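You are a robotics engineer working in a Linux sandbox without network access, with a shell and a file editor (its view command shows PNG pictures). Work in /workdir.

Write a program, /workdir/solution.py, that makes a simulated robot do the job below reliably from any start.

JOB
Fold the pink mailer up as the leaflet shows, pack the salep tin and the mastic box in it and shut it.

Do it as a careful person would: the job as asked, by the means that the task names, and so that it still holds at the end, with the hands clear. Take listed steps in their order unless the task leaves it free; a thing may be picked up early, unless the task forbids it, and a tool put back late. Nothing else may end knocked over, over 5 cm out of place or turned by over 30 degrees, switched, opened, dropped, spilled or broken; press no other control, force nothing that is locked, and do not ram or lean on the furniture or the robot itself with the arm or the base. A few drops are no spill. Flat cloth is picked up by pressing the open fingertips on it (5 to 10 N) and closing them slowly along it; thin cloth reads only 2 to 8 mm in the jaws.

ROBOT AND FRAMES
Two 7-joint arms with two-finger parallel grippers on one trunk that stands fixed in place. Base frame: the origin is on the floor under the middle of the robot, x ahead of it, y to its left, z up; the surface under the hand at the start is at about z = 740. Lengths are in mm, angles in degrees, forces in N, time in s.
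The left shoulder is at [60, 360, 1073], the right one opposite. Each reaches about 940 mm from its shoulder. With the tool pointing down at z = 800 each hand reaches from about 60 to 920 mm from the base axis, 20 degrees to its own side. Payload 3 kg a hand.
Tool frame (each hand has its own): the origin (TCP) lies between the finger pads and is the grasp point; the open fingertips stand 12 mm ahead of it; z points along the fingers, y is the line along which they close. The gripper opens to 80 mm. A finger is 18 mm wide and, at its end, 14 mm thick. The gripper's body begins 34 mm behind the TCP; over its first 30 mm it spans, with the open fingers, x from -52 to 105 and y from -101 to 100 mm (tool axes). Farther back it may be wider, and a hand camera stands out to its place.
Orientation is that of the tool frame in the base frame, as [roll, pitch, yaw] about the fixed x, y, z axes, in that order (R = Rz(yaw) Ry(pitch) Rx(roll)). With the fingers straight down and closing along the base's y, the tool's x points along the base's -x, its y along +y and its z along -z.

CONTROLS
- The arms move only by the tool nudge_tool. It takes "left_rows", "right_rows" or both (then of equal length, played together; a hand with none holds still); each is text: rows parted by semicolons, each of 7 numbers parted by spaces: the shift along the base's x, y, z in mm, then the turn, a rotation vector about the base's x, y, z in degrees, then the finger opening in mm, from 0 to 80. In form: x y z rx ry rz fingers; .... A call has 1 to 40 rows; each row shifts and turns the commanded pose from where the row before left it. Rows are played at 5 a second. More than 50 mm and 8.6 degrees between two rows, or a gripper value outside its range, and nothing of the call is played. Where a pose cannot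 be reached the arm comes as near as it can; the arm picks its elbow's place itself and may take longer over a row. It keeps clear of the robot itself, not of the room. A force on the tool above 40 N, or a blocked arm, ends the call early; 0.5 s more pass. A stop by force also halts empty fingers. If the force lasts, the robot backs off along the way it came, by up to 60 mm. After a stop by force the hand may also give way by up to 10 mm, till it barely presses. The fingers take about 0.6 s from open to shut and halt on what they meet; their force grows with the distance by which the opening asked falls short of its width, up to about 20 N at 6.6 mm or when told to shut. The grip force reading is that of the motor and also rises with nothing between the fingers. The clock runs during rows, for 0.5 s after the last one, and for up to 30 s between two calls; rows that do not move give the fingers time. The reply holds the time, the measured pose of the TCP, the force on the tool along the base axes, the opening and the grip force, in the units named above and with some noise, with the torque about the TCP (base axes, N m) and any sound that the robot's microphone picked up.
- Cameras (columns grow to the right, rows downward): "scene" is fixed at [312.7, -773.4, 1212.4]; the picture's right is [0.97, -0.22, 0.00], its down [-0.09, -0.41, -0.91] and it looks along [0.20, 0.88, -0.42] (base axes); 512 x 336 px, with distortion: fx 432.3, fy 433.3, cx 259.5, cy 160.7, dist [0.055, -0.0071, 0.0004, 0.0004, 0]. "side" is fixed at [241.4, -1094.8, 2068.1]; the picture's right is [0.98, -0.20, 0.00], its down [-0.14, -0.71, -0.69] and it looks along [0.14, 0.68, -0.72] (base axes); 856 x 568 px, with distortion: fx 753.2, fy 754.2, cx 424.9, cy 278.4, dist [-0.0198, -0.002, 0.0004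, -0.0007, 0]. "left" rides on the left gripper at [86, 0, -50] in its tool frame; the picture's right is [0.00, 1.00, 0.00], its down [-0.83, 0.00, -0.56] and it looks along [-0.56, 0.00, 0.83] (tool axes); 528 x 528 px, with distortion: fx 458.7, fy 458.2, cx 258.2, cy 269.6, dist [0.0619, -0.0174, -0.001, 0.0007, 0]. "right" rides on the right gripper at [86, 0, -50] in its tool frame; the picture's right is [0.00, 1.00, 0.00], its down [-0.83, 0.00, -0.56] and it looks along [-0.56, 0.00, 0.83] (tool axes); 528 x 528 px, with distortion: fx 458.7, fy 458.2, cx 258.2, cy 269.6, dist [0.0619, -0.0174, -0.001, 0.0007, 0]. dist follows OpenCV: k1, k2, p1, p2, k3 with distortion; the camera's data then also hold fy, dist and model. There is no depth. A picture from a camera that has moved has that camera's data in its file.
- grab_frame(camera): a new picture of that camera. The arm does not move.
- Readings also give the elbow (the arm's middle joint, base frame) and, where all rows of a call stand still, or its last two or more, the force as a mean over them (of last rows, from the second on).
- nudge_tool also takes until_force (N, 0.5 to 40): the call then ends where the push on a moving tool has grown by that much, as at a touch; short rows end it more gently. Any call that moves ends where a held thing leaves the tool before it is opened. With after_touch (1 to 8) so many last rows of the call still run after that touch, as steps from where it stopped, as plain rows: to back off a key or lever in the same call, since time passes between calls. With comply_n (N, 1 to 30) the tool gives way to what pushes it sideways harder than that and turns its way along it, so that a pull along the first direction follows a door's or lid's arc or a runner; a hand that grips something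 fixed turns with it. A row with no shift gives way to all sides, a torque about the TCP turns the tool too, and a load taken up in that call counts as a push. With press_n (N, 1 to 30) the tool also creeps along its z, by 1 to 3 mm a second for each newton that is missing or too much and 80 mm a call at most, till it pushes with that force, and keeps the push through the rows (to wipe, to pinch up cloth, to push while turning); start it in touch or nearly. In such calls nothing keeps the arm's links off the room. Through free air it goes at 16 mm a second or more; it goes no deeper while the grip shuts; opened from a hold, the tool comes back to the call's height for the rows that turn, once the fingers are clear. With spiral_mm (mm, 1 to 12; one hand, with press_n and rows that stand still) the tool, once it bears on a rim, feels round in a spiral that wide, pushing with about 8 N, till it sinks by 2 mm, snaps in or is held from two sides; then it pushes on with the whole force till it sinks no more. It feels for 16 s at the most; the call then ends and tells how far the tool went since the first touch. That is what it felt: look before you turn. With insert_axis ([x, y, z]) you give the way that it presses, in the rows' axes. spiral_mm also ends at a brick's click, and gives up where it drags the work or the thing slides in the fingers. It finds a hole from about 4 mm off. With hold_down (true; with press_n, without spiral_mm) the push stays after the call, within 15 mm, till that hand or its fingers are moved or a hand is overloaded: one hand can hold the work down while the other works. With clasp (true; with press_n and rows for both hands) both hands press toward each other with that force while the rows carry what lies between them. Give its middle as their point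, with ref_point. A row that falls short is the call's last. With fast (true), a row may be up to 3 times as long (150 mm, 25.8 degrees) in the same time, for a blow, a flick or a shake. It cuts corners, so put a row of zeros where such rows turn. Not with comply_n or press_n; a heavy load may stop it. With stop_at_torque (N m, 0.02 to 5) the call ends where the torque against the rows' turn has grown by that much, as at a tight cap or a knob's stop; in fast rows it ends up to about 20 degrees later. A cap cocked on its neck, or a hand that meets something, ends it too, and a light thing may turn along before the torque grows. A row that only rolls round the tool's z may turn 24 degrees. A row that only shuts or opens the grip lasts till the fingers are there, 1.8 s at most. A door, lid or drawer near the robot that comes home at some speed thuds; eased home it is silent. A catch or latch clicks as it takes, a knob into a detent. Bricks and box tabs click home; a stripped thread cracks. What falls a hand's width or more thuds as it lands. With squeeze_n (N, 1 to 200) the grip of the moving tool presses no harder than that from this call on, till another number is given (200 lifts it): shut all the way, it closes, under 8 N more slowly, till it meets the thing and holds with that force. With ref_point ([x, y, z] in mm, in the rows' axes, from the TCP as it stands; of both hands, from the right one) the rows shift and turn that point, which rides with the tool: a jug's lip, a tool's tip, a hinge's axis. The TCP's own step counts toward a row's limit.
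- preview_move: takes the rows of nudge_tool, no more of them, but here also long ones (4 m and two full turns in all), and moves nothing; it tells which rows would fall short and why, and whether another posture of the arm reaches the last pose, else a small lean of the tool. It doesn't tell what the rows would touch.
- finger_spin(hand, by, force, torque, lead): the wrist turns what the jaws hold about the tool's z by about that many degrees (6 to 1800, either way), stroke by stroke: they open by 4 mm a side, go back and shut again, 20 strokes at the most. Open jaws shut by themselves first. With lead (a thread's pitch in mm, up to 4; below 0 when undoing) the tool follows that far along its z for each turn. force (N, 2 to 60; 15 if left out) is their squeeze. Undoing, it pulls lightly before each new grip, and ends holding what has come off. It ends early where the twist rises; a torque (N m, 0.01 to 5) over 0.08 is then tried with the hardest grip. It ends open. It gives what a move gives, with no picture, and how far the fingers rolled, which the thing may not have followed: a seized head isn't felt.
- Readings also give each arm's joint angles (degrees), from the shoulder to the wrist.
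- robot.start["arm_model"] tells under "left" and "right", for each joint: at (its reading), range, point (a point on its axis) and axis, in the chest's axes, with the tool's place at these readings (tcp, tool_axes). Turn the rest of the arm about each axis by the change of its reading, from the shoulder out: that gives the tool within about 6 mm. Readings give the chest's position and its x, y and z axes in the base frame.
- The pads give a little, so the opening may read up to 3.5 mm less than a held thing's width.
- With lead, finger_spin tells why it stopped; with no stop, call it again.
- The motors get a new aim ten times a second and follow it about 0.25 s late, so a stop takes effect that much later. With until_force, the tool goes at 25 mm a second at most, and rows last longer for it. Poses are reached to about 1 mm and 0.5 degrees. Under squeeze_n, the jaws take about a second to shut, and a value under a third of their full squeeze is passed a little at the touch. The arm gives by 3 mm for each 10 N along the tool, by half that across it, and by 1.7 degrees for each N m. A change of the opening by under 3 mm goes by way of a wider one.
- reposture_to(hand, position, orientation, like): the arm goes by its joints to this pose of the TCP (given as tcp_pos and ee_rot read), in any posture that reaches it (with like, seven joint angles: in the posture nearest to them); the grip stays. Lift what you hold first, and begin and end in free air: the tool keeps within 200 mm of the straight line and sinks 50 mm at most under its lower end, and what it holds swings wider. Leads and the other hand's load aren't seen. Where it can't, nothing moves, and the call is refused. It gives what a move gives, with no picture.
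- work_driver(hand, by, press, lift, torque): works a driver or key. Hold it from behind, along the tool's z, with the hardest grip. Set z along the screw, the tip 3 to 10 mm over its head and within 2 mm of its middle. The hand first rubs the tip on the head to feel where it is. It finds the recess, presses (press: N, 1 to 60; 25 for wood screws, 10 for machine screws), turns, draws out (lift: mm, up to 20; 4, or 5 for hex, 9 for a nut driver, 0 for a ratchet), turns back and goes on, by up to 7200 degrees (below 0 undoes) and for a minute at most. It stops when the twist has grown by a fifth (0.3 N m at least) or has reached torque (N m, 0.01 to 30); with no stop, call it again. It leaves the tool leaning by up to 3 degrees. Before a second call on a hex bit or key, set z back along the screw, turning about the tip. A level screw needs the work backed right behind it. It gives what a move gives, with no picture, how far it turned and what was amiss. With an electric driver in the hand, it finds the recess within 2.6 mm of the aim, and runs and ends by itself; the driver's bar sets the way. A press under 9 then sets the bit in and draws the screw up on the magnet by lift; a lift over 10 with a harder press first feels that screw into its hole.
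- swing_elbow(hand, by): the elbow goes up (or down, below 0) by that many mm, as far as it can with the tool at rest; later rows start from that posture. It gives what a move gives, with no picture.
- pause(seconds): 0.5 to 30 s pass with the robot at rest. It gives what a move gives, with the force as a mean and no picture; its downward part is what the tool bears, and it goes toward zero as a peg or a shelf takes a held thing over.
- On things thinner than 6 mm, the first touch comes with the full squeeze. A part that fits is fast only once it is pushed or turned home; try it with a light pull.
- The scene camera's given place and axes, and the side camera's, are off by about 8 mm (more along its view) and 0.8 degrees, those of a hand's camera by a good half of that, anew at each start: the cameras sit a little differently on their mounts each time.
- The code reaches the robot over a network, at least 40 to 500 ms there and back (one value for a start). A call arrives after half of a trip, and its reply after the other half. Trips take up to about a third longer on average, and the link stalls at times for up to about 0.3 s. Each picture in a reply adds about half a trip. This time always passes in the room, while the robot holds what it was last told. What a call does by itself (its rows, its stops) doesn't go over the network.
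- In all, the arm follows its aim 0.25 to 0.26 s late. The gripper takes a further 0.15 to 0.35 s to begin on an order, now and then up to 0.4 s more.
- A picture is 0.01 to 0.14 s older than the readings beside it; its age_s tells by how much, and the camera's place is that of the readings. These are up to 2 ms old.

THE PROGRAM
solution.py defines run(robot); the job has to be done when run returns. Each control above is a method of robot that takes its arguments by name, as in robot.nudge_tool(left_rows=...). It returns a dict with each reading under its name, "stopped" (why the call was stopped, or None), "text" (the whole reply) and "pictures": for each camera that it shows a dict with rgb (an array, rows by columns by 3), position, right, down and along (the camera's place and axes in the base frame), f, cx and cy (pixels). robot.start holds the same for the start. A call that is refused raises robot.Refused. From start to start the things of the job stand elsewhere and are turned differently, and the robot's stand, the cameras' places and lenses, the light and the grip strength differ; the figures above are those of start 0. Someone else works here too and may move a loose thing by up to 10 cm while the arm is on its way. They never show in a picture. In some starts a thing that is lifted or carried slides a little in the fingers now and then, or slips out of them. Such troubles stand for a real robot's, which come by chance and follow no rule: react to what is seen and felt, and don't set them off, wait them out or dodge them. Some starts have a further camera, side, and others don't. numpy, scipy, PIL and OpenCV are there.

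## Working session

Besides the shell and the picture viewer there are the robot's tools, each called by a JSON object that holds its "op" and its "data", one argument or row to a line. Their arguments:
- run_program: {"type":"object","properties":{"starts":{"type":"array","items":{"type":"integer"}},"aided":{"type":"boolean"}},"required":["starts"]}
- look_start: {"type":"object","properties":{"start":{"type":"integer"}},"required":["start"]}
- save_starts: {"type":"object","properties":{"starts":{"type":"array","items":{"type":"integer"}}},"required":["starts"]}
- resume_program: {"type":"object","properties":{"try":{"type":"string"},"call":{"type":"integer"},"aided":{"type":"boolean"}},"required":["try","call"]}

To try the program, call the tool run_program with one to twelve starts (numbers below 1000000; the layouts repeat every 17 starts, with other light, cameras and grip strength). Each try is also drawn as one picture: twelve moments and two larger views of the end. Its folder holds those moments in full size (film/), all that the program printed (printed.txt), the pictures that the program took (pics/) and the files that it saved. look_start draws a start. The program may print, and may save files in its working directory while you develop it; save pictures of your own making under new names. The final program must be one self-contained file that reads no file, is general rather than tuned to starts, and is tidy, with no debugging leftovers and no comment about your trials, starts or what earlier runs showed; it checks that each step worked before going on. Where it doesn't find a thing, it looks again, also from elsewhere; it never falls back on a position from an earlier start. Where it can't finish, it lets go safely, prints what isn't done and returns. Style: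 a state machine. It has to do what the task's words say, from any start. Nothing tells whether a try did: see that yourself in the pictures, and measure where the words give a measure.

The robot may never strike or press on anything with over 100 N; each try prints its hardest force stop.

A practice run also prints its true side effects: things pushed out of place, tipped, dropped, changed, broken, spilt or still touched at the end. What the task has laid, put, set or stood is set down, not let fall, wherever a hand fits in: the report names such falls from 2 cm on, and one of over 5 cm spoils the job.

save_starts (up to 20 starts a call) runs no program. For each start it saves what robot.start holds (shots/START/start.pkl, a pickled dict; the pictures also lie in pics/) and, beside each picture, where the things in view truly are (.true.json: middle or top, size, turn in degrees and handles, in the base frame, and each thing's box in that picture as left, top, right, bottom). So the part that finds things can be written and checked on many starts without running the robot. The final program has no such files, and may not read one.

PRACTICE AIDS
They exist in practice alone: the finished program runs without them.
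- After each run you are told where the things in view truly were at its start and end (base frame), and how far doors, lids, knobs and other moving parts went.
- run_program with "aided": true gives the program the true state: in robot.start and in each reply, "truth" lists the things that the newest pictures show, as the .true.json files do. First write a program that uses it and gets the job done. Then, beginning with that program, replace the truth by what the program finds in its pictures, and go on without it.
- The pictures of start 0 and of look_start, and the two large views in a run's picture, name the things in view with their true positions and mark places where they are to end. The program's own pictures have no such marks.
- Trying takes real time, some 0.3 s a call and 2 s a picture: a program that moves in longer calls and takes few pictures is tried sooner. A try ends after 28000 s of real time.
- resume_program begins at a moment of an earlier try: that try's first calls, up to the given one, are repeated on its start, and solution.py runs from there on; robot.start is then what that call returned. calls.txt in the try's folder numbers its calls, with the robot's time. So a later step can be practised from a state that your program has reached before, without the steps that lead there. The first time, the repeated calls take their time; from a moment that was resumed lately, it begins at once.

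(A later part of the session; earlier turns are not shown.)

```bash
cd /workdir && sed -n 261,640p src/d_job.py
```

```text
    def pry(self, side, pose_at, radius, force, inward):
        """With a finger on the table beside the card's edge, presses against that edge.

        Gives how far from the expected place the edge was felt, and how far the arm gives under the force.
        """
        arms = self.arms
        arms.go({side: [arms.aim[side].moved(4.5 * inward)]}, step=2, wait=3)
        arms.bear(side, force * inward + vec(0, 0, -0.5), tries=7)
        require(-arms.force(side) @ inward > 0.6 * force, 'the finger found no edge')
        error = (arms.measured(side).p - pose_at(0, radius).p) @ inward
        give = (arms.aim[side].p - arms.measured(side).p) @ inward
        return inward * (min(error, 0) + max(error - 1, 0)), give

    def lift_flap(self, side, hinge, crease, radius):
        """Brings a flap of the flat blank up by its edge, far enough for a finger to get under it."""
        arms = self.arms
        for force in (8.5, 9.5, 10.5):
            if self.angle(hinge) > 16:
                return
            frame = self.across
            inward = frame.along(-side, 0)

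            def edge(a, r):
                return frame.pose(side, rim(crease, r, a, 24), 90, 0, np.interp(a, (16, 52), (-1, 18)), 0,
                                  ref=(0, -FINGER, TIP))

            beside = edge(0, radius + 5)
            hold = frame.pose(-side, (88 - crease, 8, 0), 0, -27, grip=80, ref=OUTER_EDGE)
            self.mailer.expect({hinge: 24})
            for hand in NAME:
                arms.settle(hand)
            arms.go({side: [beside.up(110)]})
            arms.go({-side: [hold.up(110)]})
            arms.go({side: [beside.up(25)], -side: [hold.up(25)]}, wait=1)
            arms.touch(side, beside)
            arms.hold(-side, hold, 18, -3.5 * inward)
            error, give = self.pry(side, edge, radius, force, inward)
            arms.go({side: [edge(a, radius - np.interp(a, (40, 60), (give, 10))).moved(error)
                            for a in sweep(0, 60, 15)]}, wait=1)
            arms.go({side: [edge(50, radius - 6), edge(40, radius + 2), edge(40, radius + 22)]}, step=15)
            arms.go({-side: [hold.up(4), hold.up(30)]}, step=15)
            arms.holding.clear()
            self.look()
        require(self.angle(hinge) > 16, f'the {hinge} does not come up')

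    def crease_wall(self, side, frame, target):
        """Presses the wall under the fingertips down to the target angle, so that it springs back to upright."""
        arms, inward = self.arms, frame.along(-side, 0)
        for _ in range(14):
            pose, force = arms.measured(side), arms.force(side)
            x, _, z = frame.local(pose.p + pose.R.apply(INNER_EDGE))
            u, w = side * x - HALF_Y, z - SKIN
            angle = heading(u, w) + np.degrees(SKIN / np.hypot(u, w))
            if angle > target - 0.7:
                break
            down = np.clip(min(0.8 * (target - angle), 0.5 * (17 - force[2])), 0, 4)
            shift = vec(0, 0, -down) + 0.4 * (0.3 * force[2] + 1 + force @ inward) * inward
            arms.go({side: [arms.aim[side].moved(shift)]}, step=2.5, wait=7)
        arms.go({side: [arms.aim[side].up(0.4 * max(0, force[2] - 8))]}, wait=25)

    def push_over(self, side, crease, radius, held_at, start, end, target=None):
        """Gets under a lifted flap and turns it over, while the other hand holds the blank."""
        arms, frame = self.arms, self.across
        inward = frame.along(-side, 0)

        def under(a, r=radius - 10, lean=-25):
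            return frame.pose(side, rim(crease, r, a), 0, lean, grip=30, ref=INNER_EDGE)

        hold = frame.pose(-side, (held_at - crease, 0, 0), 0, -25, grip=70, ref=OUTER_EDGE)
        beside = under(start, radius - 8).moved(-20 * inward)
        for hand in NAME:
            arms.settle(hand)
        arms.go({side: [beside.up(40).moved(-15 * inward)], -side: [hold.up(100), hold.up(25)]})
        arms.go({side: [beside]}, wait=1)
        arms.hold(-side, hold, 16, -2 * inward)
        arms.go({side: [under(a) for a in np.linspace(start, end, 20)]}, step=8, wait=2)
        if target:
            self.crease_wall(side, frame, target)
        back = [under(a, lean=-20) for a in sweep(end, end / 2 - 5, 4)]
        arms.go({side: back + [back[-1].up(50).moved(-20 * inward)]}, step=18)
        arms.go({-side: [hold.up(z) for z in (4, 30, 100)]})
        arms.holding.clear()

    def fold_front(self):
        self.lift_flap(-self.lead, 'front', HALF_Y, FRONT)
        self.mailer.expect({'front': 88}, {('front ear', side): -10 for side in NAME})
        self.push_over(-self.lead, HALF_Y, FRONT, 125, 24, 136, target=149)
        self.look()

    def bend_tuck(self):
        """Bends the tuck flap up: it is the handle by which the lid and the back wall are raised."""
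        self.lift_flap(self.lead, 'tuck', HALF_Y + BACK + LID, TUCK)
        self.mailer.expect({'tuck': 60})
        self.push_over(self.lead, HALF_Y + BACK + LID, TUCK, 95, 21, 120)
        self.look()

    def raise_back(self):
        """Turns the blank by the tuck flap until the lid points away, then swings the lid and the back wall up."""
        arms, side, start = self.arms, self.lead, self.box
        goal = Frame(float(np.clip(self.flat_place.x - 70, 490, 530)), -60 * side, 270)

        def pinch(frame, back, flap, grip=0):
            y, z = vec(HALF_Y, SKIN) + polar(BACK + LID, back) + polar(TUCK - 3.6, flap)
            return frame.turned(90 * side).pose(side, (y, 28, z), 90, 0, 90 - flap, grip).flipped()

        def flap_at(back):
            return np.interp(back, (0, 80, 142), (92, 92, 120))

        def draw(way, step):
            arms.go({side: way}, step=step, wait=1)
            require(arms.opening(side) > 1.5, 'the tuck flap slipped out of the fingers')

        raised = max(0, self.angle('back') + self.angle('lid') * LID / (BACK + LID))
        flap = self.angle('back', 'lid', 'tuck')
        # Where the lid already points away, the arm reaches the flap only with the fingers upright.
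        slant = cos(start.yaw) ** 2
        way = [pinch(start.towards(goal, k), raised, np.interp(k, (0, 1 / 3), (flap + 6 * slant, 92)))
               for k in np.linspace(0, 1, 18)]
        way = [replace(pose, tilt=slant * pose.tilt) for pose in way]
        arms.settle(-side)
        arms.go({side: [way[0].opened(50).drawn_back(45)]})
        arms.go({side: [way[0].opened(50)]}, step=15, wait=1)
        arms.grip(side, 0, wait=3)
        require(arms.opening(side) > 1.5, 'the fingers missed the tuck flap')
        draw([pose.up(5) for pose in way] + [pinch(goal, raised, 92)], step=25)
        self.mailer.frame = goal
        self.hold_down(-side)
        self.mailer.expect({'back': 77, 'lid': 1, 'tuck': 2})
        draw([pinch(goal, a, flap_at(a)) for a in sweep(raised, 142, 25)], step=20)
        arms.wait(6)
        arms.go({side: [pinch(goal, a, flap_at(a) - 10) for a in sweep(142, 80, 7)]}, step=25, wait=1)
        arms.grip(side, 50)
        arms.go({side: [arms.aim[side].up(40), arms.aim[side].up(40).moved(vec(0, -200 * side, 0))]})
        self.look()

    def crease_back(self):
        arms, side = self.arms, self.lead
        self.hold_down(-side)
        frame = self.across

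        def behind(a):
            return frame.pose(side, rim(HALF_Y, 47, a, 34), 0, np.interp(a, (60, 115), (-31, -8)), grip=30,
                              ref=INNER_EDGE)

        ready, aside = behind(35).moved(frame.along(30 * side, 0)), frame.along(0, -250)
        self.mailer.expect({'back': 88}, {('back ear', ear): -13 for ear in NAME})
        arms.settle(side)
        arms.go({side: [ready.moved(aside).up(170), ready.moved(aside).up(20), ready]})
        arms.go({side: [behind(a) for a in np.linspace(35, 138, 17)]}, step=8, wait=2)
        self.crease_wall(side, frame, 149.5)
        arms.go({side: [behind(a) for a in np.linspace(138, 35, 12)] + [ready]}, step=15)
        arms.go({side: [ready.moved(aside).up(20), ready.moved(aside).up(80)]})
        self.look()

    # ------------------------------------------------------------------ ears, sides, wings and tuck

    def hold_down(self, side, y=-30, force=14):
        """Has a hand hold the mailer: with force at y on its side wall if that stands, else on the flat strip."""
        arms = self.arms
        if side in arms.holding:
            return
        arms.settle(side)
        if self.angle(('outer', side)) > 80:
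            top = self.box.pose(side, (89.3, y, 60.6), -29, -33.5, -17.5, grip=0, ref=(-3, 0, TIP))
            arms.go({side: [top.up(50).moved(self.box.along(40 * side, 0)), top.up(25)]}, wait=1)
            arms.hold(side, top, force, self.box.along(-2 * side, 0))
        else:
            strip = self.box.pose(side, (188, 0, 0), 0, -20, grip=70, ref=OUTER_EDGE)
            arms.go({side: [strip.up(100), strip.up(25)]}, wait=1)
            arms.hold(side, strip, 16)

    def get_ready(self, side, posture, **hold):
        """Makes one hand ready for work on the mailer while the other holds it down."""
        if side in self.arms.holding:
            self.arms.let_go(side)
            self.look()
        if -side not in self.arms.holding:
            self.hold_down(-side, **hold)
            self.look()
        self.arms.settle(side, posture)

    def fold_back_ear(self, side):
        arms, box = self.arms, self.box

        def ear(a):
            grip, r = np.interp(a, (40, 90), (78, 36)), np.interp(a, (60, 100), (35, 43))
            at = (EAR_X + r * cos(a) + SKIN * sin(a), 57.5 - r * sin(a) + SKIN * cos(a), 35)
            return box.pose(side, at, -min(a, 90), -27, 0, grip, ref=(-9, -grip / 2, TIP))

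        ready, out = ear(-22).moved(box.along(0, 2)), box.along(side * cos(22), sin(22))
        arms.go({side: [ready.moved(70 * out).up(60), ready.moved(45 * out), ready]}, step=30)
        arms.go({side: [ear(a) for a in sweep(-22, 146, 21)]}, wait=1)
        arms.wait(5)
        arms.go({side: [ear(a) for a in sweep(146, 72, 7)]})

    def square_back(self, side):
        """Takes the folded back ear and draws the back wall upright by it."""
        arms = self.arms
        arms.go({side: [self.box.pose(side, (87, 22, 44), -88, -20, grip=30)]})
        arms.grip(side, 0, wait=5, squeeze_n=3)
        arms.go({side: [self.box.pose(side, (86, 14, 37), -88, -22)]}, step=3, wait=2)
        arms.grip(side, 36, squeeze_n=200)

    def fold_front_ear(self, side):
        arms, box = self.arms, self.box

        def ear(a):
            past = np.interp(a, (88, 105), (0, 1))
            at = (EAR_X + 38 * cos(a) + SKIN * sin(a), -57.5 + 38 * sin(a) - SKIN * cos(a) + 2 * past, 30)
            return box.pose(side, at, -90, -10, -20, 0, ref=(18 * past - 9, FINGER, TIP))

        ready = ear(-25).moved(box.along(0, -10))
        arms.go({side: [ready.up(50), ready]}, step=30)
        arms.go({side: [ear(a) for a in sweep(-25, 150, 20)]}, wait=1)
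        arms.wait(5)
        arms.go({side: [ear(a) for a in sweep(150, 68, 8)]})

    def square_front(self, side):
        """Nudges the front wall upright from outside."""
        def at(x, y):
            return self.box.pose(side, (x, y, 45), -90, -15, grip=0, ref=INNER_EDGE)

        self.arms.go({side: [at(115, -55), at(110, -80), at(65, -78)]}, step=25)
        self.arms.go({side: [at(65, -56.5)]}, step=5, wait=3)
        self.arms.go({side: [at(65, -75)]}, step=8)

    def fold_ears(self, which):
        """Turns in the two ears of one side. That pushes the walls out, so after the last ears they are set right."""
        arms, side = self.arms, which * self.lead
        self.get_ready(side, ELBOW_IN)
        walls = 83 if which > 0 else 88
        self.mailer.expect({('back ear', side): 83, ('front ear', side): 85, 'front': walls, 'back': walls})
        for fold, square in ((self.fold_back_ear, self.square_back), (self.fold_front_ear, self.square_front)):
            fold(side)
            if which < 0:
                square(side)
            arms.go({side: [arms.aim[side].up(45)]})
        self.look()

    def raise_strip(self, side):
        """Lifts the strip of a side by its end until a finger gets under it, and stands it up."""
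        arms, box = self.arms, self.box

        def end(a, r, tilt, lean=0, grip=0, depth=0):
            return box.pose(side, rim(HALF_X, r, a), -90, lean, tilt, grip, ref=(0, grip / 2 + FINGER, TIP - depth))

        def under(a, r):
            return end(a, r, np.interp(a, (6, 30), (-4, -25)), np.interp(a, (30, 60), (0, -12)), depth=9).moved(error)

        if self.angle(('outer', side)) < 12:
            beside = end(0, STRIP + 5, 1)
            arms.go({side: [beside.up(60), beside.up(25)]}, wait=1)
            arms.touch(side, beside)
            error, give = self.pry(side, lambda a, r: end(a, r, 1), STRIP, 5, box.along(-side, 0))
            arms.go({side: [end(a, STRIP - give - a / 20, np.interp(a, (6, 25), (1, -15))).moved(error)
                            for a in sweep(0, 42, 14)]}, wait=1)
            away = end(42, STRIP + 12, -15)
        else:
            error = 0
            away = under(20, STRIP + 14).up(80)
        arms.go({side: [away, under(20, STRIP + 14), under(6, STRIP + 10)]}, step=15, wait=2)
        arms.go({side: [under(a, STRIP - 4) for a in np.interp(range(19), (0, 6, 12, 18), (6, 20, 40, 65))]},
                step=8, wait=1)
        arms.go({side: [end(a, STRIP - 16, -15, -12, 40) for a in np.linspace(70, 92, 6)]}, step=8, wait=1)

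    def prop_up(self, side):
        """Pushes a side wall that has sprung out upright with the outer finger, the inner one above its curl."""
        def behind(a, r=55, tilt=-40, grip=60):
            return self.box.pose(side, rim(HALF_X, r, a), -90, -12, tilt, grip, ref=(0, -grip / 2, TIP))

        start = self.angle(('outer', side)) - 14
        ready = behind(start).moved(self.box.along(25 * side, 0))
        self.arms.go({side: [ready.up(70), ready]}, step=30)
        self.arms.go({side: [behind(a) for a in np.linspace(start, 90, 10)]}, step=8)
        self.arms.go({side: [behind(89, 55 - 12 * k, 28 * k - 40, 60 - 10 * k) for k in sweep(0, 1, 6)]}, wait=1)

    def roll_in(self, side):
        """Stands the strip of a side up and rolls its upper half over the ears and down inside them."""
        arms, box = self.arms, self.box

        def over(a, r, grip, tilt, corner):
            top = vec(HALF_X, SIDE + SKIN) + ROLL * vec(-sin(a / 2), cos(a / 2))
            x, z = top + r * vec(-sin(a), cos(a)) + SKIN * vec(cos(a), sin(a))
            return box.pose(side, (x, 0, z), -90, -12, tilt, grip, ref=(0, grip / 2 + corner, TIP))

        def down(a):
            return over(a, np.interp(a, (80, 120), (38, 43)), np.interp(a, (90, 115, 140, 160), (66, 54, 42, 28)),
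                        np.interp(a, (110, 155), (-12, 0)), 0)

        if self.angle(('outer', side), ('top', side), ('inner', side)) > 130:
            self.prop_up(side)
            start, caught = 110, 134
        else:
            self.raise_strip(side)
            arms.go({side: [over(a, 42, 66, -12, FINGER) for a in sweep(0, 80, 10)]}, step=8, wait=1)
            start, caught = 80, 110
        arms.go({side: [down(a) for a in sweep(start, caught, 5)]}, step=8, wait=1)
        arms.let_go(-side)
        for start, end in ((caught, 140), (140, 160)):
            arms.go({side: [down(a) for a in sweep(start, end, 5)]}, step=8, wait=1)

    def latch(self, side):
        """Squeezes the two walls of a side together and presses on them. Tabs that do not click home get slack."""
        arms = self.arms

        def astride(z, grip=0, tilt=0):
            return self.box.pose(side, (85 - np.interp(grip, (12, 30), (0, 7)), 0, z), -90, -12, tilt, grip)

        arms.go({side: [astride(35, 30, 8), astride(33, 28, 16)]}, wait=2)
        for _ in range(3):
            arms.move({side: [astride(32, tilt=16)]}, wait=6, squeeze_n=200)
            arms.move({side: [astride(35)]}, turn=4, wait=4)
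            if arms.opening(side) < 11:
                break
            arms.move({side: [astride(35)]}, wait=4, squeeze_n=5)
            arms.move({side: [astride(32, tilt=16)]}, turn=4, wait=1)
        else:
            raise Setback('the two walls do not come together')
        require(arms.opening(side) > 2 * CARD, 'the walls are not between the fingers')
        clicks = arms.clicks
        arms.move({side: [astride(35)]}, wait=4, squeeze_n=6)
        for slack in (12.5, 14, 12.5, None):
            for z in (33, 30, 27, 24, 21):
                arms.move({side: [astride(z)]}, wait=4)
                if arms.force(side)[2] > 20:
                    break
            if arms.clicks > clicks or not slack:
                break
            for grip in (0, slack, 0):
                arms.move({side: [astride(31, grip)]}, wait=5)
        arms.move({side: [arms.aim[side].opened(70)]}, wait=3, squeeze_n=200)
        arms.go({side: [astride(50).opened(70), astride(110).opened(70)]})

    def fold_side(self, which):
        side = which * self.lead
        self.get_ready(side, ELBOW_IN)
        self.mailer.expect({('outer', side): 90, ('top', side): 90, ('inner', side): 90},
                           {('front ear', side): 90, ('back ear', side): 90, 'front': 86, 'back': 85})
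        self.roll_in(side)
        self.latch(side)
        self.look()

    def lid_hinge(self):
        """Where the lid's crease lies, as y and z in the mailer's frame."""
        return vec(HALF_Y, SKIN) + polar(BACK, self.angle('back'))

    def fold_wing(self, which):
        """Sweeps a wing of the upright lid forward and pinches it against the lid."""
        arms, side = self.arms, which * self.lead
        self.get_ready(side, ELBOW_UP, y=-25, force=21)
        box, out = self.box, self.box.along(45 * side, 0)
        lid_y = self.lid_hinge()[0] + 46 * cos(self.angle('back', 'lid'))

        def wing(a):
            r, corner = np.interp(a, (0, 40, 70, 100), (38, 44, 44, 31)), np.interp(a, (70, 100), (FINGER, 0))
            z = np.interp(a, (0, 35, 100), (102, 108, 112))
            at = (WING_X + r * cos(a) + SKIN * sin(a), lid_y - r * sin(a) + SKIN * cos(a), z)
            return box.pose(side, at, 0, -66, grip=36, ref=(-9, 18 + corner, TIP))

        gap = CARD + 30 * sin(156)
        pinch = box.pose(side, (WING_X + 30 * cos(156), lid_y + SKIN - gap / 2, 112), 0, -66, grip=36, ref=INNER_EDGE)
        self.mailer.expect({('wing', side): 89, 'back': 89, 'lid': 0})
        arms.go({side: [wing(-14).moved(2 * out).up(60), wing(-14).moved(out), wing(-14)]}, step=35)
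        require(not arms.move({side: [wing(a) for a in sweep(-14, 125, 21)]}, step=8, wait=1, until_force=13),
                'the wing does not give')
        arms.go({side: [pinch]}, step=5, wait=1)
        arms.grip(side, gap, wait=28)
        arms.grip(side, 36)
        arms.go({side: [wing(a) for a in (125, 110, 95, 80)] + [wing(80).moved(out)]}, step=12)
        arms.let_go(-side)
        self.look()

    def fold_tuck(self):
        """Takes the tuck flap from above and bends it forward, and the lid back."""
        arms, side = self.arms, -self.lead
        self.get_ready(side, ELBOW_OUT)
        box, hinge, upright = self.box, self.lid_hinge(), self.angle('back', 'lid')

        def pinch(lid, flap, grip=0):
```

```bash
cd /workdir && sed -n 641,1000p src/d_job.py
```

```text
            y, z = hinge + polar(LID, lid) + polar(TUCK - 8, flap)
            return box.pose(side, (0, y, z), 0, 0, flap - 90, grip)

        flap = upright + self.angle('tuck')
        ready = pinch(upright, flap, 50)
        self.mailer.expect({'back': 84, 'lid': -17, 'tuck': 50})
        arms.go({side: [ready.drawn_back(45).moved(box.along(150 * side, 0)), ready.drawn_back(45)]})
        arms.go({side: [ready]}, step=15, wait=1)
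        arms.grip(side, 0, wait=3)
        require(arms.opening(side) > 1.5, 'the fingers missed the tuck flap')
        arms.go({side: [pinch(upright + k * (40 - upright), flap + k * (148 - flap)) for k in sweep(0, 1, 14)]},
                step=15, wait=1)
        arms.wait(5)
        arms.go({side: [pinch(40 + 28 * k, 148 - 28 * k) for k in sweep(0, 1, 5)]}, step=15, wait=1)
        arms.grip(side, 50)
        at = arms.aim[side]
        arms.go({side: [at.drawn_back(45), replace(at, tilt=0).up(70).moved(box.along(150 * side, -20))]})
        arms.let_go(-side)
        arms.settle(side)
        self.look()

    def tuck_is_set(self):
        """Whether the tuck flap is bent and the lid leaves room for a hand, as long as there is something to pack."""
        return self.angle('tuck') > 35 and (self.angle('back', 'lid') < 74 or self.mastic in self.packed)

    # ------------------------------------------------------------------ packing and shutting

    def is_inside(self, item):
        x, y, _ = self.box.local(item.frame.point(0, 0))
        return abs(x) < HALF_X and abs(y) < HALF_Y

    def over_floor(self, side, x, y, z):
        return self.box.pose(side, (x, y, z), -90)

    def stow(self, side, item, grasp, x, height):
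        """Carries the item in over the side wall, in front of the wing, and sets it down across the floor."""
        arms, at = self.arms, partial(self.over_floor, side)
        self.carry(side, item, [grasp.up(18), at(215, -30, 36)], step=30, wait=1)
        self.look([-side])
        self.carry(side, item, [at(215, -30, 95), at(x, -25, 95), at(x, 2, 85)], step=30, wait=1)
        item.frame, item.floor = Frame(*arms.aim[side].p[:2], arms.aim[side].az), 85 - GRIP_HEIGHT
        self.eyes.follow(item, [self.view(side)])
        y = 4.5 - self.box.local(item.frame.point(0, 0))[1] + self.box.local(arms.measured(side).p)[1]
        item.floor = CARD
        arms.move({side: [at(x, y, 85), at(x, y, height)]}, step=6, wait=1, until_force=8)
        require(arms.measured(side).p[2] < TABLE + 45, f'the {item.name} does not go in')
        arms.grip(side, item.width + 6, wait=4)
        arms.go({side: [at(x, y, 48)]}, step=8)
        item.frame = Frame(*at(x, 4, 0).p[:2], arms.aim[side].az)

    def leave(self, side, item):
        self.arms.go({side: [self.over_floor(side, *at) for at in ((0, 0, 60), (0, -30, 100), (220, -30, 130))]})
        self.look()
        self.trace(side, item)

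    def pack_tin(self):
        """Sets the tin down in the mailer and pushes it on towards the side wall, to make room for the mastic box."""
        side, grasp = self.pick(self.tin, 150)
        self.stow(side, self.tin, grasp, 17, 30)
        for way, step in ((((-29, 48), (-29, 29.5)), 10), (((-3.5, 29.5), (-8, 29.5)), 4)):
            self.arms.go({side: [self.over_floor(side, x, 3, z).opened(0) for x, z in way]}, step=step, wait=2)
        self.tin.frame = Frame(*self.box.point(37 * side, 4)[:2], self.tin.frame.yaw)
        self.leave(side, self.tin)

    def pack_mastic(self):
        side, grasp = self.pick(self.mastic, 150)
        tin_x = side * self.box.local(self.tin.frame.point(0, 0))[0]
        self.stow(side, self.mastic, grasp, 22 if tin_x < 0 else -22, 33.5)
        self.leave(side, self.mastic)

    def lid_hangs(self):
        """Whether the lid has come to rest half shut, with the tuck flap outside."""
        return 114 < self.angle('back', 'lid') < 152

    def reopen_lid(self):
        """Gets under the tuck flap from the side and swings a hanging lid back up."""
        arms, side = self.arms, self.lead
        if not self.lid_hangs():
            return
        self.get_ready(side, ELBOW_UP)
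        box, hinge, start, tuck = self.box, self.lid_hinge(), self.angle('back', 'lid'), self.angle('tuck')

        def under(lid, x=60):
            flap = lid + tuck
            y, z = hinge + polar(LID, lid) + polar(28, flap) + polar(17, flap + 90)
            return box.pose(side, (x, y, z), 0, -66, grip=0, ref=(0, 0, TIP))

        self.mailer.expect({'back': 84, 'lid': -12, 'tuck': tuck})
        arms.go({side: [under(start + 4, 170).up(60), under(start + 4, 125)]})
        arms.go({side: [under(start + 4)]}, step=15)
        arms.go({side: [under(lid) for lid in sweep(start, 33, 20)]}, step=15, wait=25)
        arms.go({side: [under(lid) for lid in sweep(33, 85, 8)] + [under(85, 130)]}, step=15)
        arms.let_go(-side)
        self.look()

    def on_lid(self, lid, from_end, tilt, grip):
        """The lead hand with its rear fingertip on the lid, from_end before the tuck flap's crease."""
        y, z = vec(HALF_Y - 1, BACK + SKIN) + polar(LID - from_end, lid) + polar(SKIN, lid - 90)
        return self.box.pose(self.lead, (0, y, z), 0, 0, tilt, grip, ref=(0, -grip / 2, TIP))

    def steer_lid(self):
        """Pushes the lid over with the rear finger while the front finger bends the tuck flap and steers it in."""
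        arms, side, box, push = self.arms, self.lead, self.box, self.on_lid

        def cradle(lid, tuck, on_tuck, grip):
            """What puts the front fingertip on the tuck flap, on_tuck from its crease."""
            under = on_tuck * sin(tuck) - SKIN * cos(tuck) + SKIN
            behind = np.sqrt(grip ** 2 - under ** 2)
            from_end = behind - on_tuck * cos(tuck) - SKIN * sin(tuck)
            return lid, from_end, lid - 180 + heading(behind, under), grip

        def through(*marks, steps):
            return [np.array([np.interp(k, range(len(marks)), column) for column in zip(*marks)])
                    for k in sweep(0, len(marks) - 1, steps)]

        def advance(way):
            arms.go({side: way}, step=4, wait=1)
            if arms.opening(side) > way[-1].grip + 3:
                arms.wait(1.5)
            require(np.linalg.norm(arms.force(side)) < 17 and arms.opening(side) < way[-1].grip + 8,
                    'the tuck flap jams')

        lid, tuck = self.angle('back', 'lid'), self.angle('tuck')
        start = heading(*self.lid_hinge() + polar(LID, lid) - (HALF_Y - 1, BACK + SKIN)) - 12
        ready = push(start, 10, -28, 80)
        arms.go({side: [ready.up(70).moved(box.along(120 * side, -40)), ready.up(60).moved(box.along(0, 5)), ready]},
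                step=25, wait=1)
        marks = (start, 10, -28), (max(90, start + 15), 22, -28), (140, 36, -26)
        way = [push(*mark, 80) for mark in through(*marks, steps=20)]
        require(not arms.move({side: way}, step=8, wait=1, until_force=12), 'the lid does not come down')
        for mark in through((140, tuck - 6, 39, 76), (143, 114, 36, 50), steps=7):
            advance([push(*cradle(*mark))])
        for marks in pairwise(((143, 114, 36), (151, 116, 35), (159, 114, 26), (166, 106, 15))):
            advance([push(*cradle(*mark, 50)) for mark in through(*marks, steps=5)])
        for marks in pairwise((cradle(166, 106, 15, 50)[:3], (170, 43, 2), (174, 40, -12), (174, 28, -20))):
            advance([push(*mark, 50) for mark in through(*marks, steps=5)])

    def shut_lid(self):
        arms, side = self.arms, self.lead
        self.get_ready(side, ELBOW_UP, y=10)
        self.mailer.expect({'back': 90, 'lid': 91, 'tuck': 88})
        if self.angle('back', 'lid') < 152:
            self.steer_lid()
        else:
            arms.go({side: [self.on_lid(150, 28, -20, 50).up(z) for z in (60, 0)]})
        for lid in range(174, 192, 2):
            arms.go({side: [self.on_lid(lid, 28, -15, 50)]}, step=4, wait=3)
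            if arms.force(side)[2] > (9 if lid > 177 else 6):
                break
        arms.wait(8)
        arms.go({side: [arms.aim[side].up(8), arms.aim[side].up(25)]}, step=3, wait=3)
        arms.go({side: [arms.aim[side].up(60)]})
        arms.let_go(-side)
        arms.wait(8)
        self.look()


# ---------------------------------------------------------------------------------------------- state machine

@dataclass(frozen=True)
class State:
    task: str
    action: Callable
    achieved: Callable
    then: str
    after_setback: str = None
    tries: int = 3


def folded(least, *hinges):
    """The check that each of these creases stays folded by more than least; ('wing', 1) is on the lead hand's side."""
    def achieved(job):
        return all(job.angle(h if isinstance(h, str) else (h[0], h[1] * job.lead)) > least for h in hinges)
    return achieved


STATES = {
    'survey': State('find the blank and the two items', Job.survey, lambda job: job.lead, 'clear'),
    'clear': State('move the items out of the way', Job.clear, lambda job: not job.obstacles(), 'turn', tries=6),
    'turn': State('turn the blank into place', Job.turn, Job.lies_across, 'calibrate', tries=5),
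    'calibrate': State('calibrate the hand cameras', Job.calibrate, lambda job: job.eyes.calibrated, 'front'),
    'front': State('fold the front wall up', Job.fold_front, folded(78, 'front'), 'handle', tries=4),
    'handle': State('bend the tuck flap up', Job.bend_tuck, folded(48, 'tuck'), 'back', tries=4),
    'back': State('fold the back wall up', Job.raise_back, folded(50, 'back'), 'crease', tries=5),
    'crease': State('crease the back wall', Job.crease_back, folded(82, 'back'), 'first ears'),
    'first ears': State('turn the first ears in', partial(Job.fold_ears, which=1),
                        folded(60, ('back ear', 1), ('front ear', 1)), 'second ears'),
    'second ears': State('turn the other ears in', partial(Job.fold_ears, which=-1),
                         folded(60, ('back ear', -1), ('front ear', -1)), 'first side'),
    'first side': State('fold the first side wall', partial(Job.fold_side, which=-1),
                        folded(82, ('outer', -1)), 'second side', tries=4),
    'second side': State('fold the other side wall', partial(Job.fold_side, which=1),
                         folded(82, ('outer', 1)), 'first wing', tries=4),
    'first wing': State('fold the first wing', partial(Job.fold_wing, which=1),
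                        folded(82, ('wing', 1)), 'second wing', tries=5),
    'second wing': State('fold the other wing', partial(Job.fold_wing, which=-1),
                         folded(82, ('wing', -1)), 'tuck', tries=5),
    'tuck': State('fold the tuck flap', Job.fold_tuck, Job.tuck_is_set, 'tin', tries=5),
    'tin': State('pack the salep tin', Job.pack_tin, lambda job: job.tin in job.packed, 'mastic',
                 after_setback='tuck', tries=6),
    'mastic': State('pack the mastic box', Job.pack_mastic, lambda job: job.mastic in job.packed, 'shut',
                    after_setback='tuck', tries=6),
    'shut': State('shut the lid', Job.shut_lid, lambda job: job.angle('back', 'lid') > 170, 'done',
                  after_setback='reopen', tries=6),
    'reopen': State('open the lid for another try', Job.reopen_lid, lambda job: not job.lid_hangs(), 'first wing'),
}


def work(job, refused, state='survey'):
    """Runs the states. One that is entered anew after a setback is passed over if its aim is seen to be achieved."""
    setbacks, visited = Counter(), set()
    shaken = False
    while state != 'done':
        step = STATES[state]
        try:
            if shaken:
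                job.recover()
                shaken = False
            if not (state in visited and step.achieved(job)):
                visited.add(state)
                step.action(job)
                require(step.achieved(job), 'the look afterwards does not show it done')
            state = step.then
        except (Setback, refused) as why:
            print(f'Could not {step.task}: {why}.')
            setbacks[state] += 1
            if setbacks[state] >= step.tries:
                break
            state, shaken = step.after_setback or state, True
    with suppress(Setback, refused):
        job.retreat()
    left = []
    while state != 'done':
        if not (state in visited and STATES[state].achieved(job)):
            left.append(STATES[state].task)
        state = STATES[state].then
    print(f'Not done: {"; ".join(left)}.' if left else 'The mailer is folded, packed and shut.')


def run(robot):
    work(Job(robot), robot.Refused)
```

{"op": "run_program", "data": {
  "starts": [408,409,410,411,412,413,414,415,416,417,418,419]
}}

```text
start 408: the program ran to its end; ended at 963 s after 462 calls; force stops 0; side effects: none; picture: runs/067_start408/film.png
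truly, at the start (base frame, mm): pink mailer middle [422.0, 156.0, 741.0], turned -135.0 degrees; salep tin middle [364.0, 364.0, 748.0], turned -112.0 degrees; pink mailer inside top [425.0, 153.0, 743.0], turned -135.0 degrees; mastic box middle [492.0, -273.0, 748.0], turned 178.0 degrees; pink mailer left front ear middle [441.0, 293.0, 741.0], turned to -0.0 degrees (shut 90.0, open 0.0); pink mailer front wall middle [362.0, 216.0, 741.0], turned to 0.0 degrees (shut 90.0, open 0.0); pink mailer right lid wing middle [472.0, -35.0, 741.0], turned to 0.0 degrees (shut 90.0, open 0.0); pink mailer left outer wall middle [505.0, 238.0, 741.0], turned to -0.0 degrees (shut 90.0, open 0.0); pink mailer left wall top middle [528.0, 261.0, 741.0], turned to 0.0 degrees (shut 90.0, open 0.0); pink mailer left inner wall middle [551.0, 284.0, 741.0], turned to 0.0 degrees (shut 90.0, open 0.0); pink mailer right back ear middle [403.0, 18.0, 741.0], turned to 0.0 degrees (shut 90.0, open 0.0); pink mailer lid middle [541.0, 35.0, 741.0], turned to -0.0 degrees (shut 90.0, open 0.0); pink mailer tuck flap middle [598.0, -22.0, 741.0], turned to -0.0 degrees (shut 90.0, open 0.0); pink mailer back wall middle [482.0, 95.0, 741.0], turned to -0.0 degrees (shut 90.0, open 0.0); pink mailer right front ear middle [285.0, 138.0, 741.0], turned to -0.0 degrees (shut 90.0, open 0.0); pink mailer left back ear middle [559.0, 173.0, 741.0], turned to 0.0 degrees (shut 90.0, open 0.0)
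truly, at the end (base frame, mm): pink mailer middle [494.0, -60.0, 741.0], turned -91.0 degrees; salep tin middle [501.0, -22.0, 751.0], turned -1.0 degrees; pink mailer inside top [498.0, -60.0, 743.0], turned -91.0 degrees; mastic box middle [497.0, -81.0, 751.0], turned 179.0 degrees; pink mailer right wall top middle [492.0, -145.0, 800.0], turned to 84.3 degrees (shut 90.0, open 0.0); pink mailer right back ear middle [523.0, -145.0, 769.0], turned to 89.5 degrees (shut 90.0, open 0.0); pink mailer right outer wall middle [492.0, -148.0, 771.0], turned to 89.5 degrees (shut 90.0, open 0.0); pink mailer right inner wall middle [492.0, -141.0, 772.0], turned to 95.0 degrees (shut 90.0, open 0.0); pink mailer right lid wing middle [493.0, -136.0, 776.0], turned to 91.0 degrees (shut 90.0, open 0.0); pink mailer right front ear middle [458.0, -144.0, 771.0], turned to 89.5 degrees (shut 90.0, open 0.0); pink mailer lid middle [494.0, -60.0, 797.0], turned to 91.1 degrees (shut 90.0, open 0.0); pink mailer back wall middle [550.0, -61.0, 771.0], turned to 91.3 degrees (shut 90.0, open 0.0); pink mailer left wall top middle [496.0, 26.0, 800.0], turned to 82.8 degrees (shut 90.0, open 0.0); pink mailer tuck flap middle [440.0, -58.0, 769.0], turned to 88.4 degrees (shut 90.0, open 0.0); pink mailer front wall middle [435.0, -58.0, 770.0], turned to 85.7 degrees (shut 90.0, open 0.0); pink mailer left outer wall middle [496.0, 29.0, 771.0], turned to 89.6 degrees (shut 90.0, open 0.0)
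truly, parts that move: pink mailer left front ear turns from 90 (shut) to 0 (open) degrees: -0 at the start, -26.3 to 143.8 on the way, 89.5 at the end; pink mailer front wall turns from 90 (shut) to 0 (open) degrees: 0 at the start, 0 to 147.7 on the way, 85.7 at the end; pink mailer right lid wing turns from 90 (shut) to 0 (open) degrees: 0 at the start, 0 to 155.5 on the way, 91 at the end; pink mailer left outer wall turns from 90 (shut) to 0 (open) degrees: -0 at the start, -0.1 to 90.4 on the way, 89.6 at the end; pink mailer left wall top turns from 90 (shut) to 0 (open) degrees: 0 at the start, -0.3 to 98.1 on the way, 82.8 at the end; pink mailer left inner wall turns from 90 (shut) to 0 (open) degrees: 0 at the start, 0 to 115.5 on the way, 96.4 at the end; pink mailer right back ear turns from 90 (shut) to 0 (open) degrees: 0 at the start, -28.1 to 143 on the way, 89.5 at the end; pink mailer lid turns from 90 (shut) to 0 (open) degrees: -0 at the start, -44 to 91.2 on the way, 91.1 at the end
The mailer is folded, packed and shut.

start 409: the program ran to its end; ended at 1023 s after 465 calls; force stops 0; side effects: none; picture: runs/067_start409/film.png
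truly, at the start (base frame, mm): pink mailer middle [657.0, -51.0, 741.0], turned -161.0 degrees; salep tin middle [603.0, 325.0, 748.0], turned -173.0 degrees; pink mailer inside top [659.0, -55.0, 743.0], turned -161.0 degrees; mastic box middle [484.0, -397.0, 748.0], turned 33.0 degrees; pink mailer right inner wall middle [486.0, -111.0, 741.0], turned to 0.0 degrees (shut 90.0, open 0.0); pink mailer right back ear middle [581.0, -167.0, 741.0], turned to 0.0 degrees (shut 90.0, open 0.0); pink mailer right wall top middle [516.0, -100.0, 741.0], turned to 0.0 degrees (shut 90.0, open 0.0); pink mailer right lid wing middle [621.0, -244.0, 741.0], turned to 0.0 degrees (shut 90.0, open 0.0); pink mailer right outer wall middle [546.0, -90.0, 741.0], turned to -0.0 degrees (shut 90.0, open 0.0); pink mailer front wall middle [629.0, 30.0, 741.0], turned to 0.0 degrees (shut 90.0, open 0.0); pink mailer right front ear middle [526.0, -8.0, 741.0], turned to -0.0 degrees (shut 90.0, open 0.0); pink mailer lid middle [713.0, -211.0, 741.0], turned to -0.0 degrees (shut 90.0, open 0.0); pink mailer back wall middle [686.0, -132.0, 741.0], turned to -0.0 degrees (shut 90.0, open 0.0); pink mailer left front ear middle [733.0, 65.0, 741.0], turned to -0.0 degrees (shut 90.0, open 0.0); pink mailer tuck flap middle [739.0, -287.0, 741.0], turned to -0.0 degrees (shut 90.0, open 0.0); pink mailer left outer wall middle [768.0, -12.0, 741.0], turned to -0.0 degrees (shut 90.0, open 0.0)
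truly, at the end (base frame, mm): pink mailer middle [532.0, -62.0, 741.0], turned -93.0 degrees; salep tin middle [538.0, -26.0, 751.0], turned 177.0 degrees; mastic box middle [531.0, -85.0, 751.0], turned -3.0 degrees; pink mailer right wall top middle [528.0, -147.0, 800.0], turned to 85.1 degrees (shut 90.0, open 0.0); pink mailer right outer wall middle [528.0, -150.0, 771.0], turned to 89.5 degrees (shut 90.0, open 0.0); pink mailer right back ear middle [559.0, -148.0, 769.0], turned to 89.5 degrees (shut 90.0, open 0.0); pink mailer right inner wall middle [528.0, -143.0, 772.0], turned to 94.2 degrees (shut 90.0, open 0.0); pink mailer right lid wing middle [529.0, -138.0, 776.0], turned to 90.9 degrees (shut 90.0, open 0.0); pink mailer right front ear middle [494.0, -145.0, 771.0], turned to 89.5 degrees (shut 90.0, open 0.0); pink mailer lid middle [533.0, -62.0, 797.0], turned to 91.1 degrees (shut 90.0, open 0.0); pink mailer back wall middle [588.0, -65.0, 771.0], turned to 91.3 degrees (shut 90.0, open 0.0); pink mailer tuck flap middle [478.0, -59.0, 769.0], turned to 88.4 degrees (shut 90.0, open 0.0); pink mailer front wall middle [474.0, -59.0, 770.0], turned to 86.2 degrees (shut 90.0, open 0.0); pink mailer left wall top middle [537.0, 23.0, 800.0], turned to 84.1 degrees (shut 90.0, open 0.0); pink mailer left outer wall middle [537.0, 27.0, 771.0], turned to 89.5 degrees (shut 90.0, open 0.0); pink mailer left front ear middle [503.0, 25.0, 771.0], turned to 89.5 degrees (shut 90.0, open 0.0)
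truly, parts that move: pink mailer right inner wall turns from 90 (shut) to 0 (open) degrees: 0 at the start, -0.3 to 110.6 on the way, 94.2 at the end; pink mailer right back ear turns from 90 (shut) to 0 (open) degrees: 0 at the start, -29.8 to 142.3 on the way, 89.5 at the end; pink mailer right wall top turns from 90 (shut) to 0 (open) degrees: 0 at the start, -0.6 to 98.3 on the way, 85.1 at the end; pink mailer right lid wing turns from 90 (shut) to 0 (open) degrees: 0 at the start, 0 to 155.1 on the way, 90.9 at the end; pink mailer right outer wall turns from 90 (shut) to 0 (open) degrees: -0 at the start, -1.1 to 90.4 on the way, 89.5 at the end; pink mailer front wall turns from 90 (shut) to 0 (open) degrees: 0 at the start, 0 to 147.1 on the way, 86.2 at the end; pink mailer right front ear turns from 90 (shut) to 0 (open) degrees: -0 at the start, -24.5 to 145.3 on the way, 89.5 at the end; pink mailer lid turns from 90 (shut) to 0 (open) degrees: -0 at the start, -41.8 to 91.2 on the way, 91.1 at the end
The mailer is folded, packed and shut.

start 410: the program ran to its end; ended at 1079 s after 476 calls; force stops 0; side effects: none; picture: runs/067_start410/film.png
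truly, at the start (base frame, mm): pink mailer middle [635.0, 32.0, 741.0], turned 173.0 degrees; salep tin middle [743.0, 387.0, 748.0], turned 138.0 degrees; pink mailer inside top [635.0, 29.0, 743.0], turned 173.0 degrees; mastic box middle [591.0, -413.0, 748.0], turned -172.0 degrees; pink mailer tuck flap middle [605.0, -215.0, 741.0], turned to -0.0 degrees (shut 90.0, open 0.0); pink mailer right front ear middle [536.0, 129.0, 741.0], turned to -0.0 degrees (shut 90.0, open 0.0); pink mailer lid middle [615.0, -136.0, 741.0], turned to -0.0 degrees (shut 90.0, open 0.0); pink mailer right lid wing middle [517.0, -125.0, 741.0], turned to 0.0 degrees (shut 90.0, open 0.0); pink mailer left lid wing middle [712.0, -149.0, 741.0], turned to 0.0 degrees (shut 90.0, open 0.0); pink mailer right wall top middle [486.0, 51.0, 741.0], turned to -0.0 degrees (shut 90.0, open 0.0); pink mailer right inner wall middle [455.0, 55.0, 741.0], turned to -0.0 degrees (shut 90.0, open 0.0); pink mailer right outer wall middle [518.0, 47.0, 741.0], turned to -0.0 degrees (shut 90.0, open 0.0); pink mailer front wall middle [645.0, 117.0, 741.0], turned to 0.0 degrees (shut 90.0, open 0.0); pink mailer back wall middle [625.0, -53.0, 741.0], turned to -0.0 degrees (shut 90.0, open 0.0); pink mailer right back ear middle [516.0, -38.0, 741.0], turned to 0.0 degrees (shut 90.0, open 0.0); pink mailer left back ear middle [734.0, -64.0, 741.0], turned to 0.0 degrees (shut 90.0, open 0.0)
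truly, at the end (base frame, mm): pink mailer middle [540.0, -62.0, 741.0], turned -92.0 degrees; salep tin middle [545.0, -25.0, 751.0], turned 178.0 degrees; pink mailer inside top [544.0, -62.0, 743.0], turned -92.0 degrees; mastic box middle [544.0, -83.0, 751.0], turned 178.0 degrees; pink mailer right wall top middle [537.0, -147.0, 800.0], turned to 85.0 degrees (shut 90.0, open 0.0); pink mailer right outer wall middle [537.0, -150.0, 771.0], turned to 89.5 degrees (shut 90.0, open 0.0); pink mailer right lid wing middle [538.0, -139.0, 776.0], turned to 90.0 degrees (shut 90.0, open 0.0); pink mailer right inner wall middle [538.0, -143.0, 772.0], turned to 94.3 degrees (shut 90.0, open 0.0); pink mailer right back ear middle [568.0, -148.0, 769.0], turned to 89.5 degrees (shut 90.0, open 0.0); pink mailer right front ear middle [504.0, -146.0, 771.0], turned to 89.5 degrees (shut 90.0, open 0.0); pink mailer lid middle [541.0, -62.0, 797.0], turned to 91.2 degrees (shut 90.0, open 0.0); pink mailer back wall middle [596.0, -64.0, 771.0], turned to 91.2 degrees (shut 90.0, open 0.0); pink mailer tuck flap middle [487.0, -60.0, 769.0], turned to 88.3 degrees (shut 90.0, open 0.0); pink mailer front wall middle [482.0, -60.0, 770.0], turned to 86.6 degrees (shut 90.0, open 0.0); pink mailer left wall top middle [543.0, 23.0, 800.0], turned to 80.8 degrees (shut 90.0, open 0.0); pink mailer left outer wall middle [544.0, 27.0, 771.0], turned to 89.6 degrees (shut 90.0, open 0.0)
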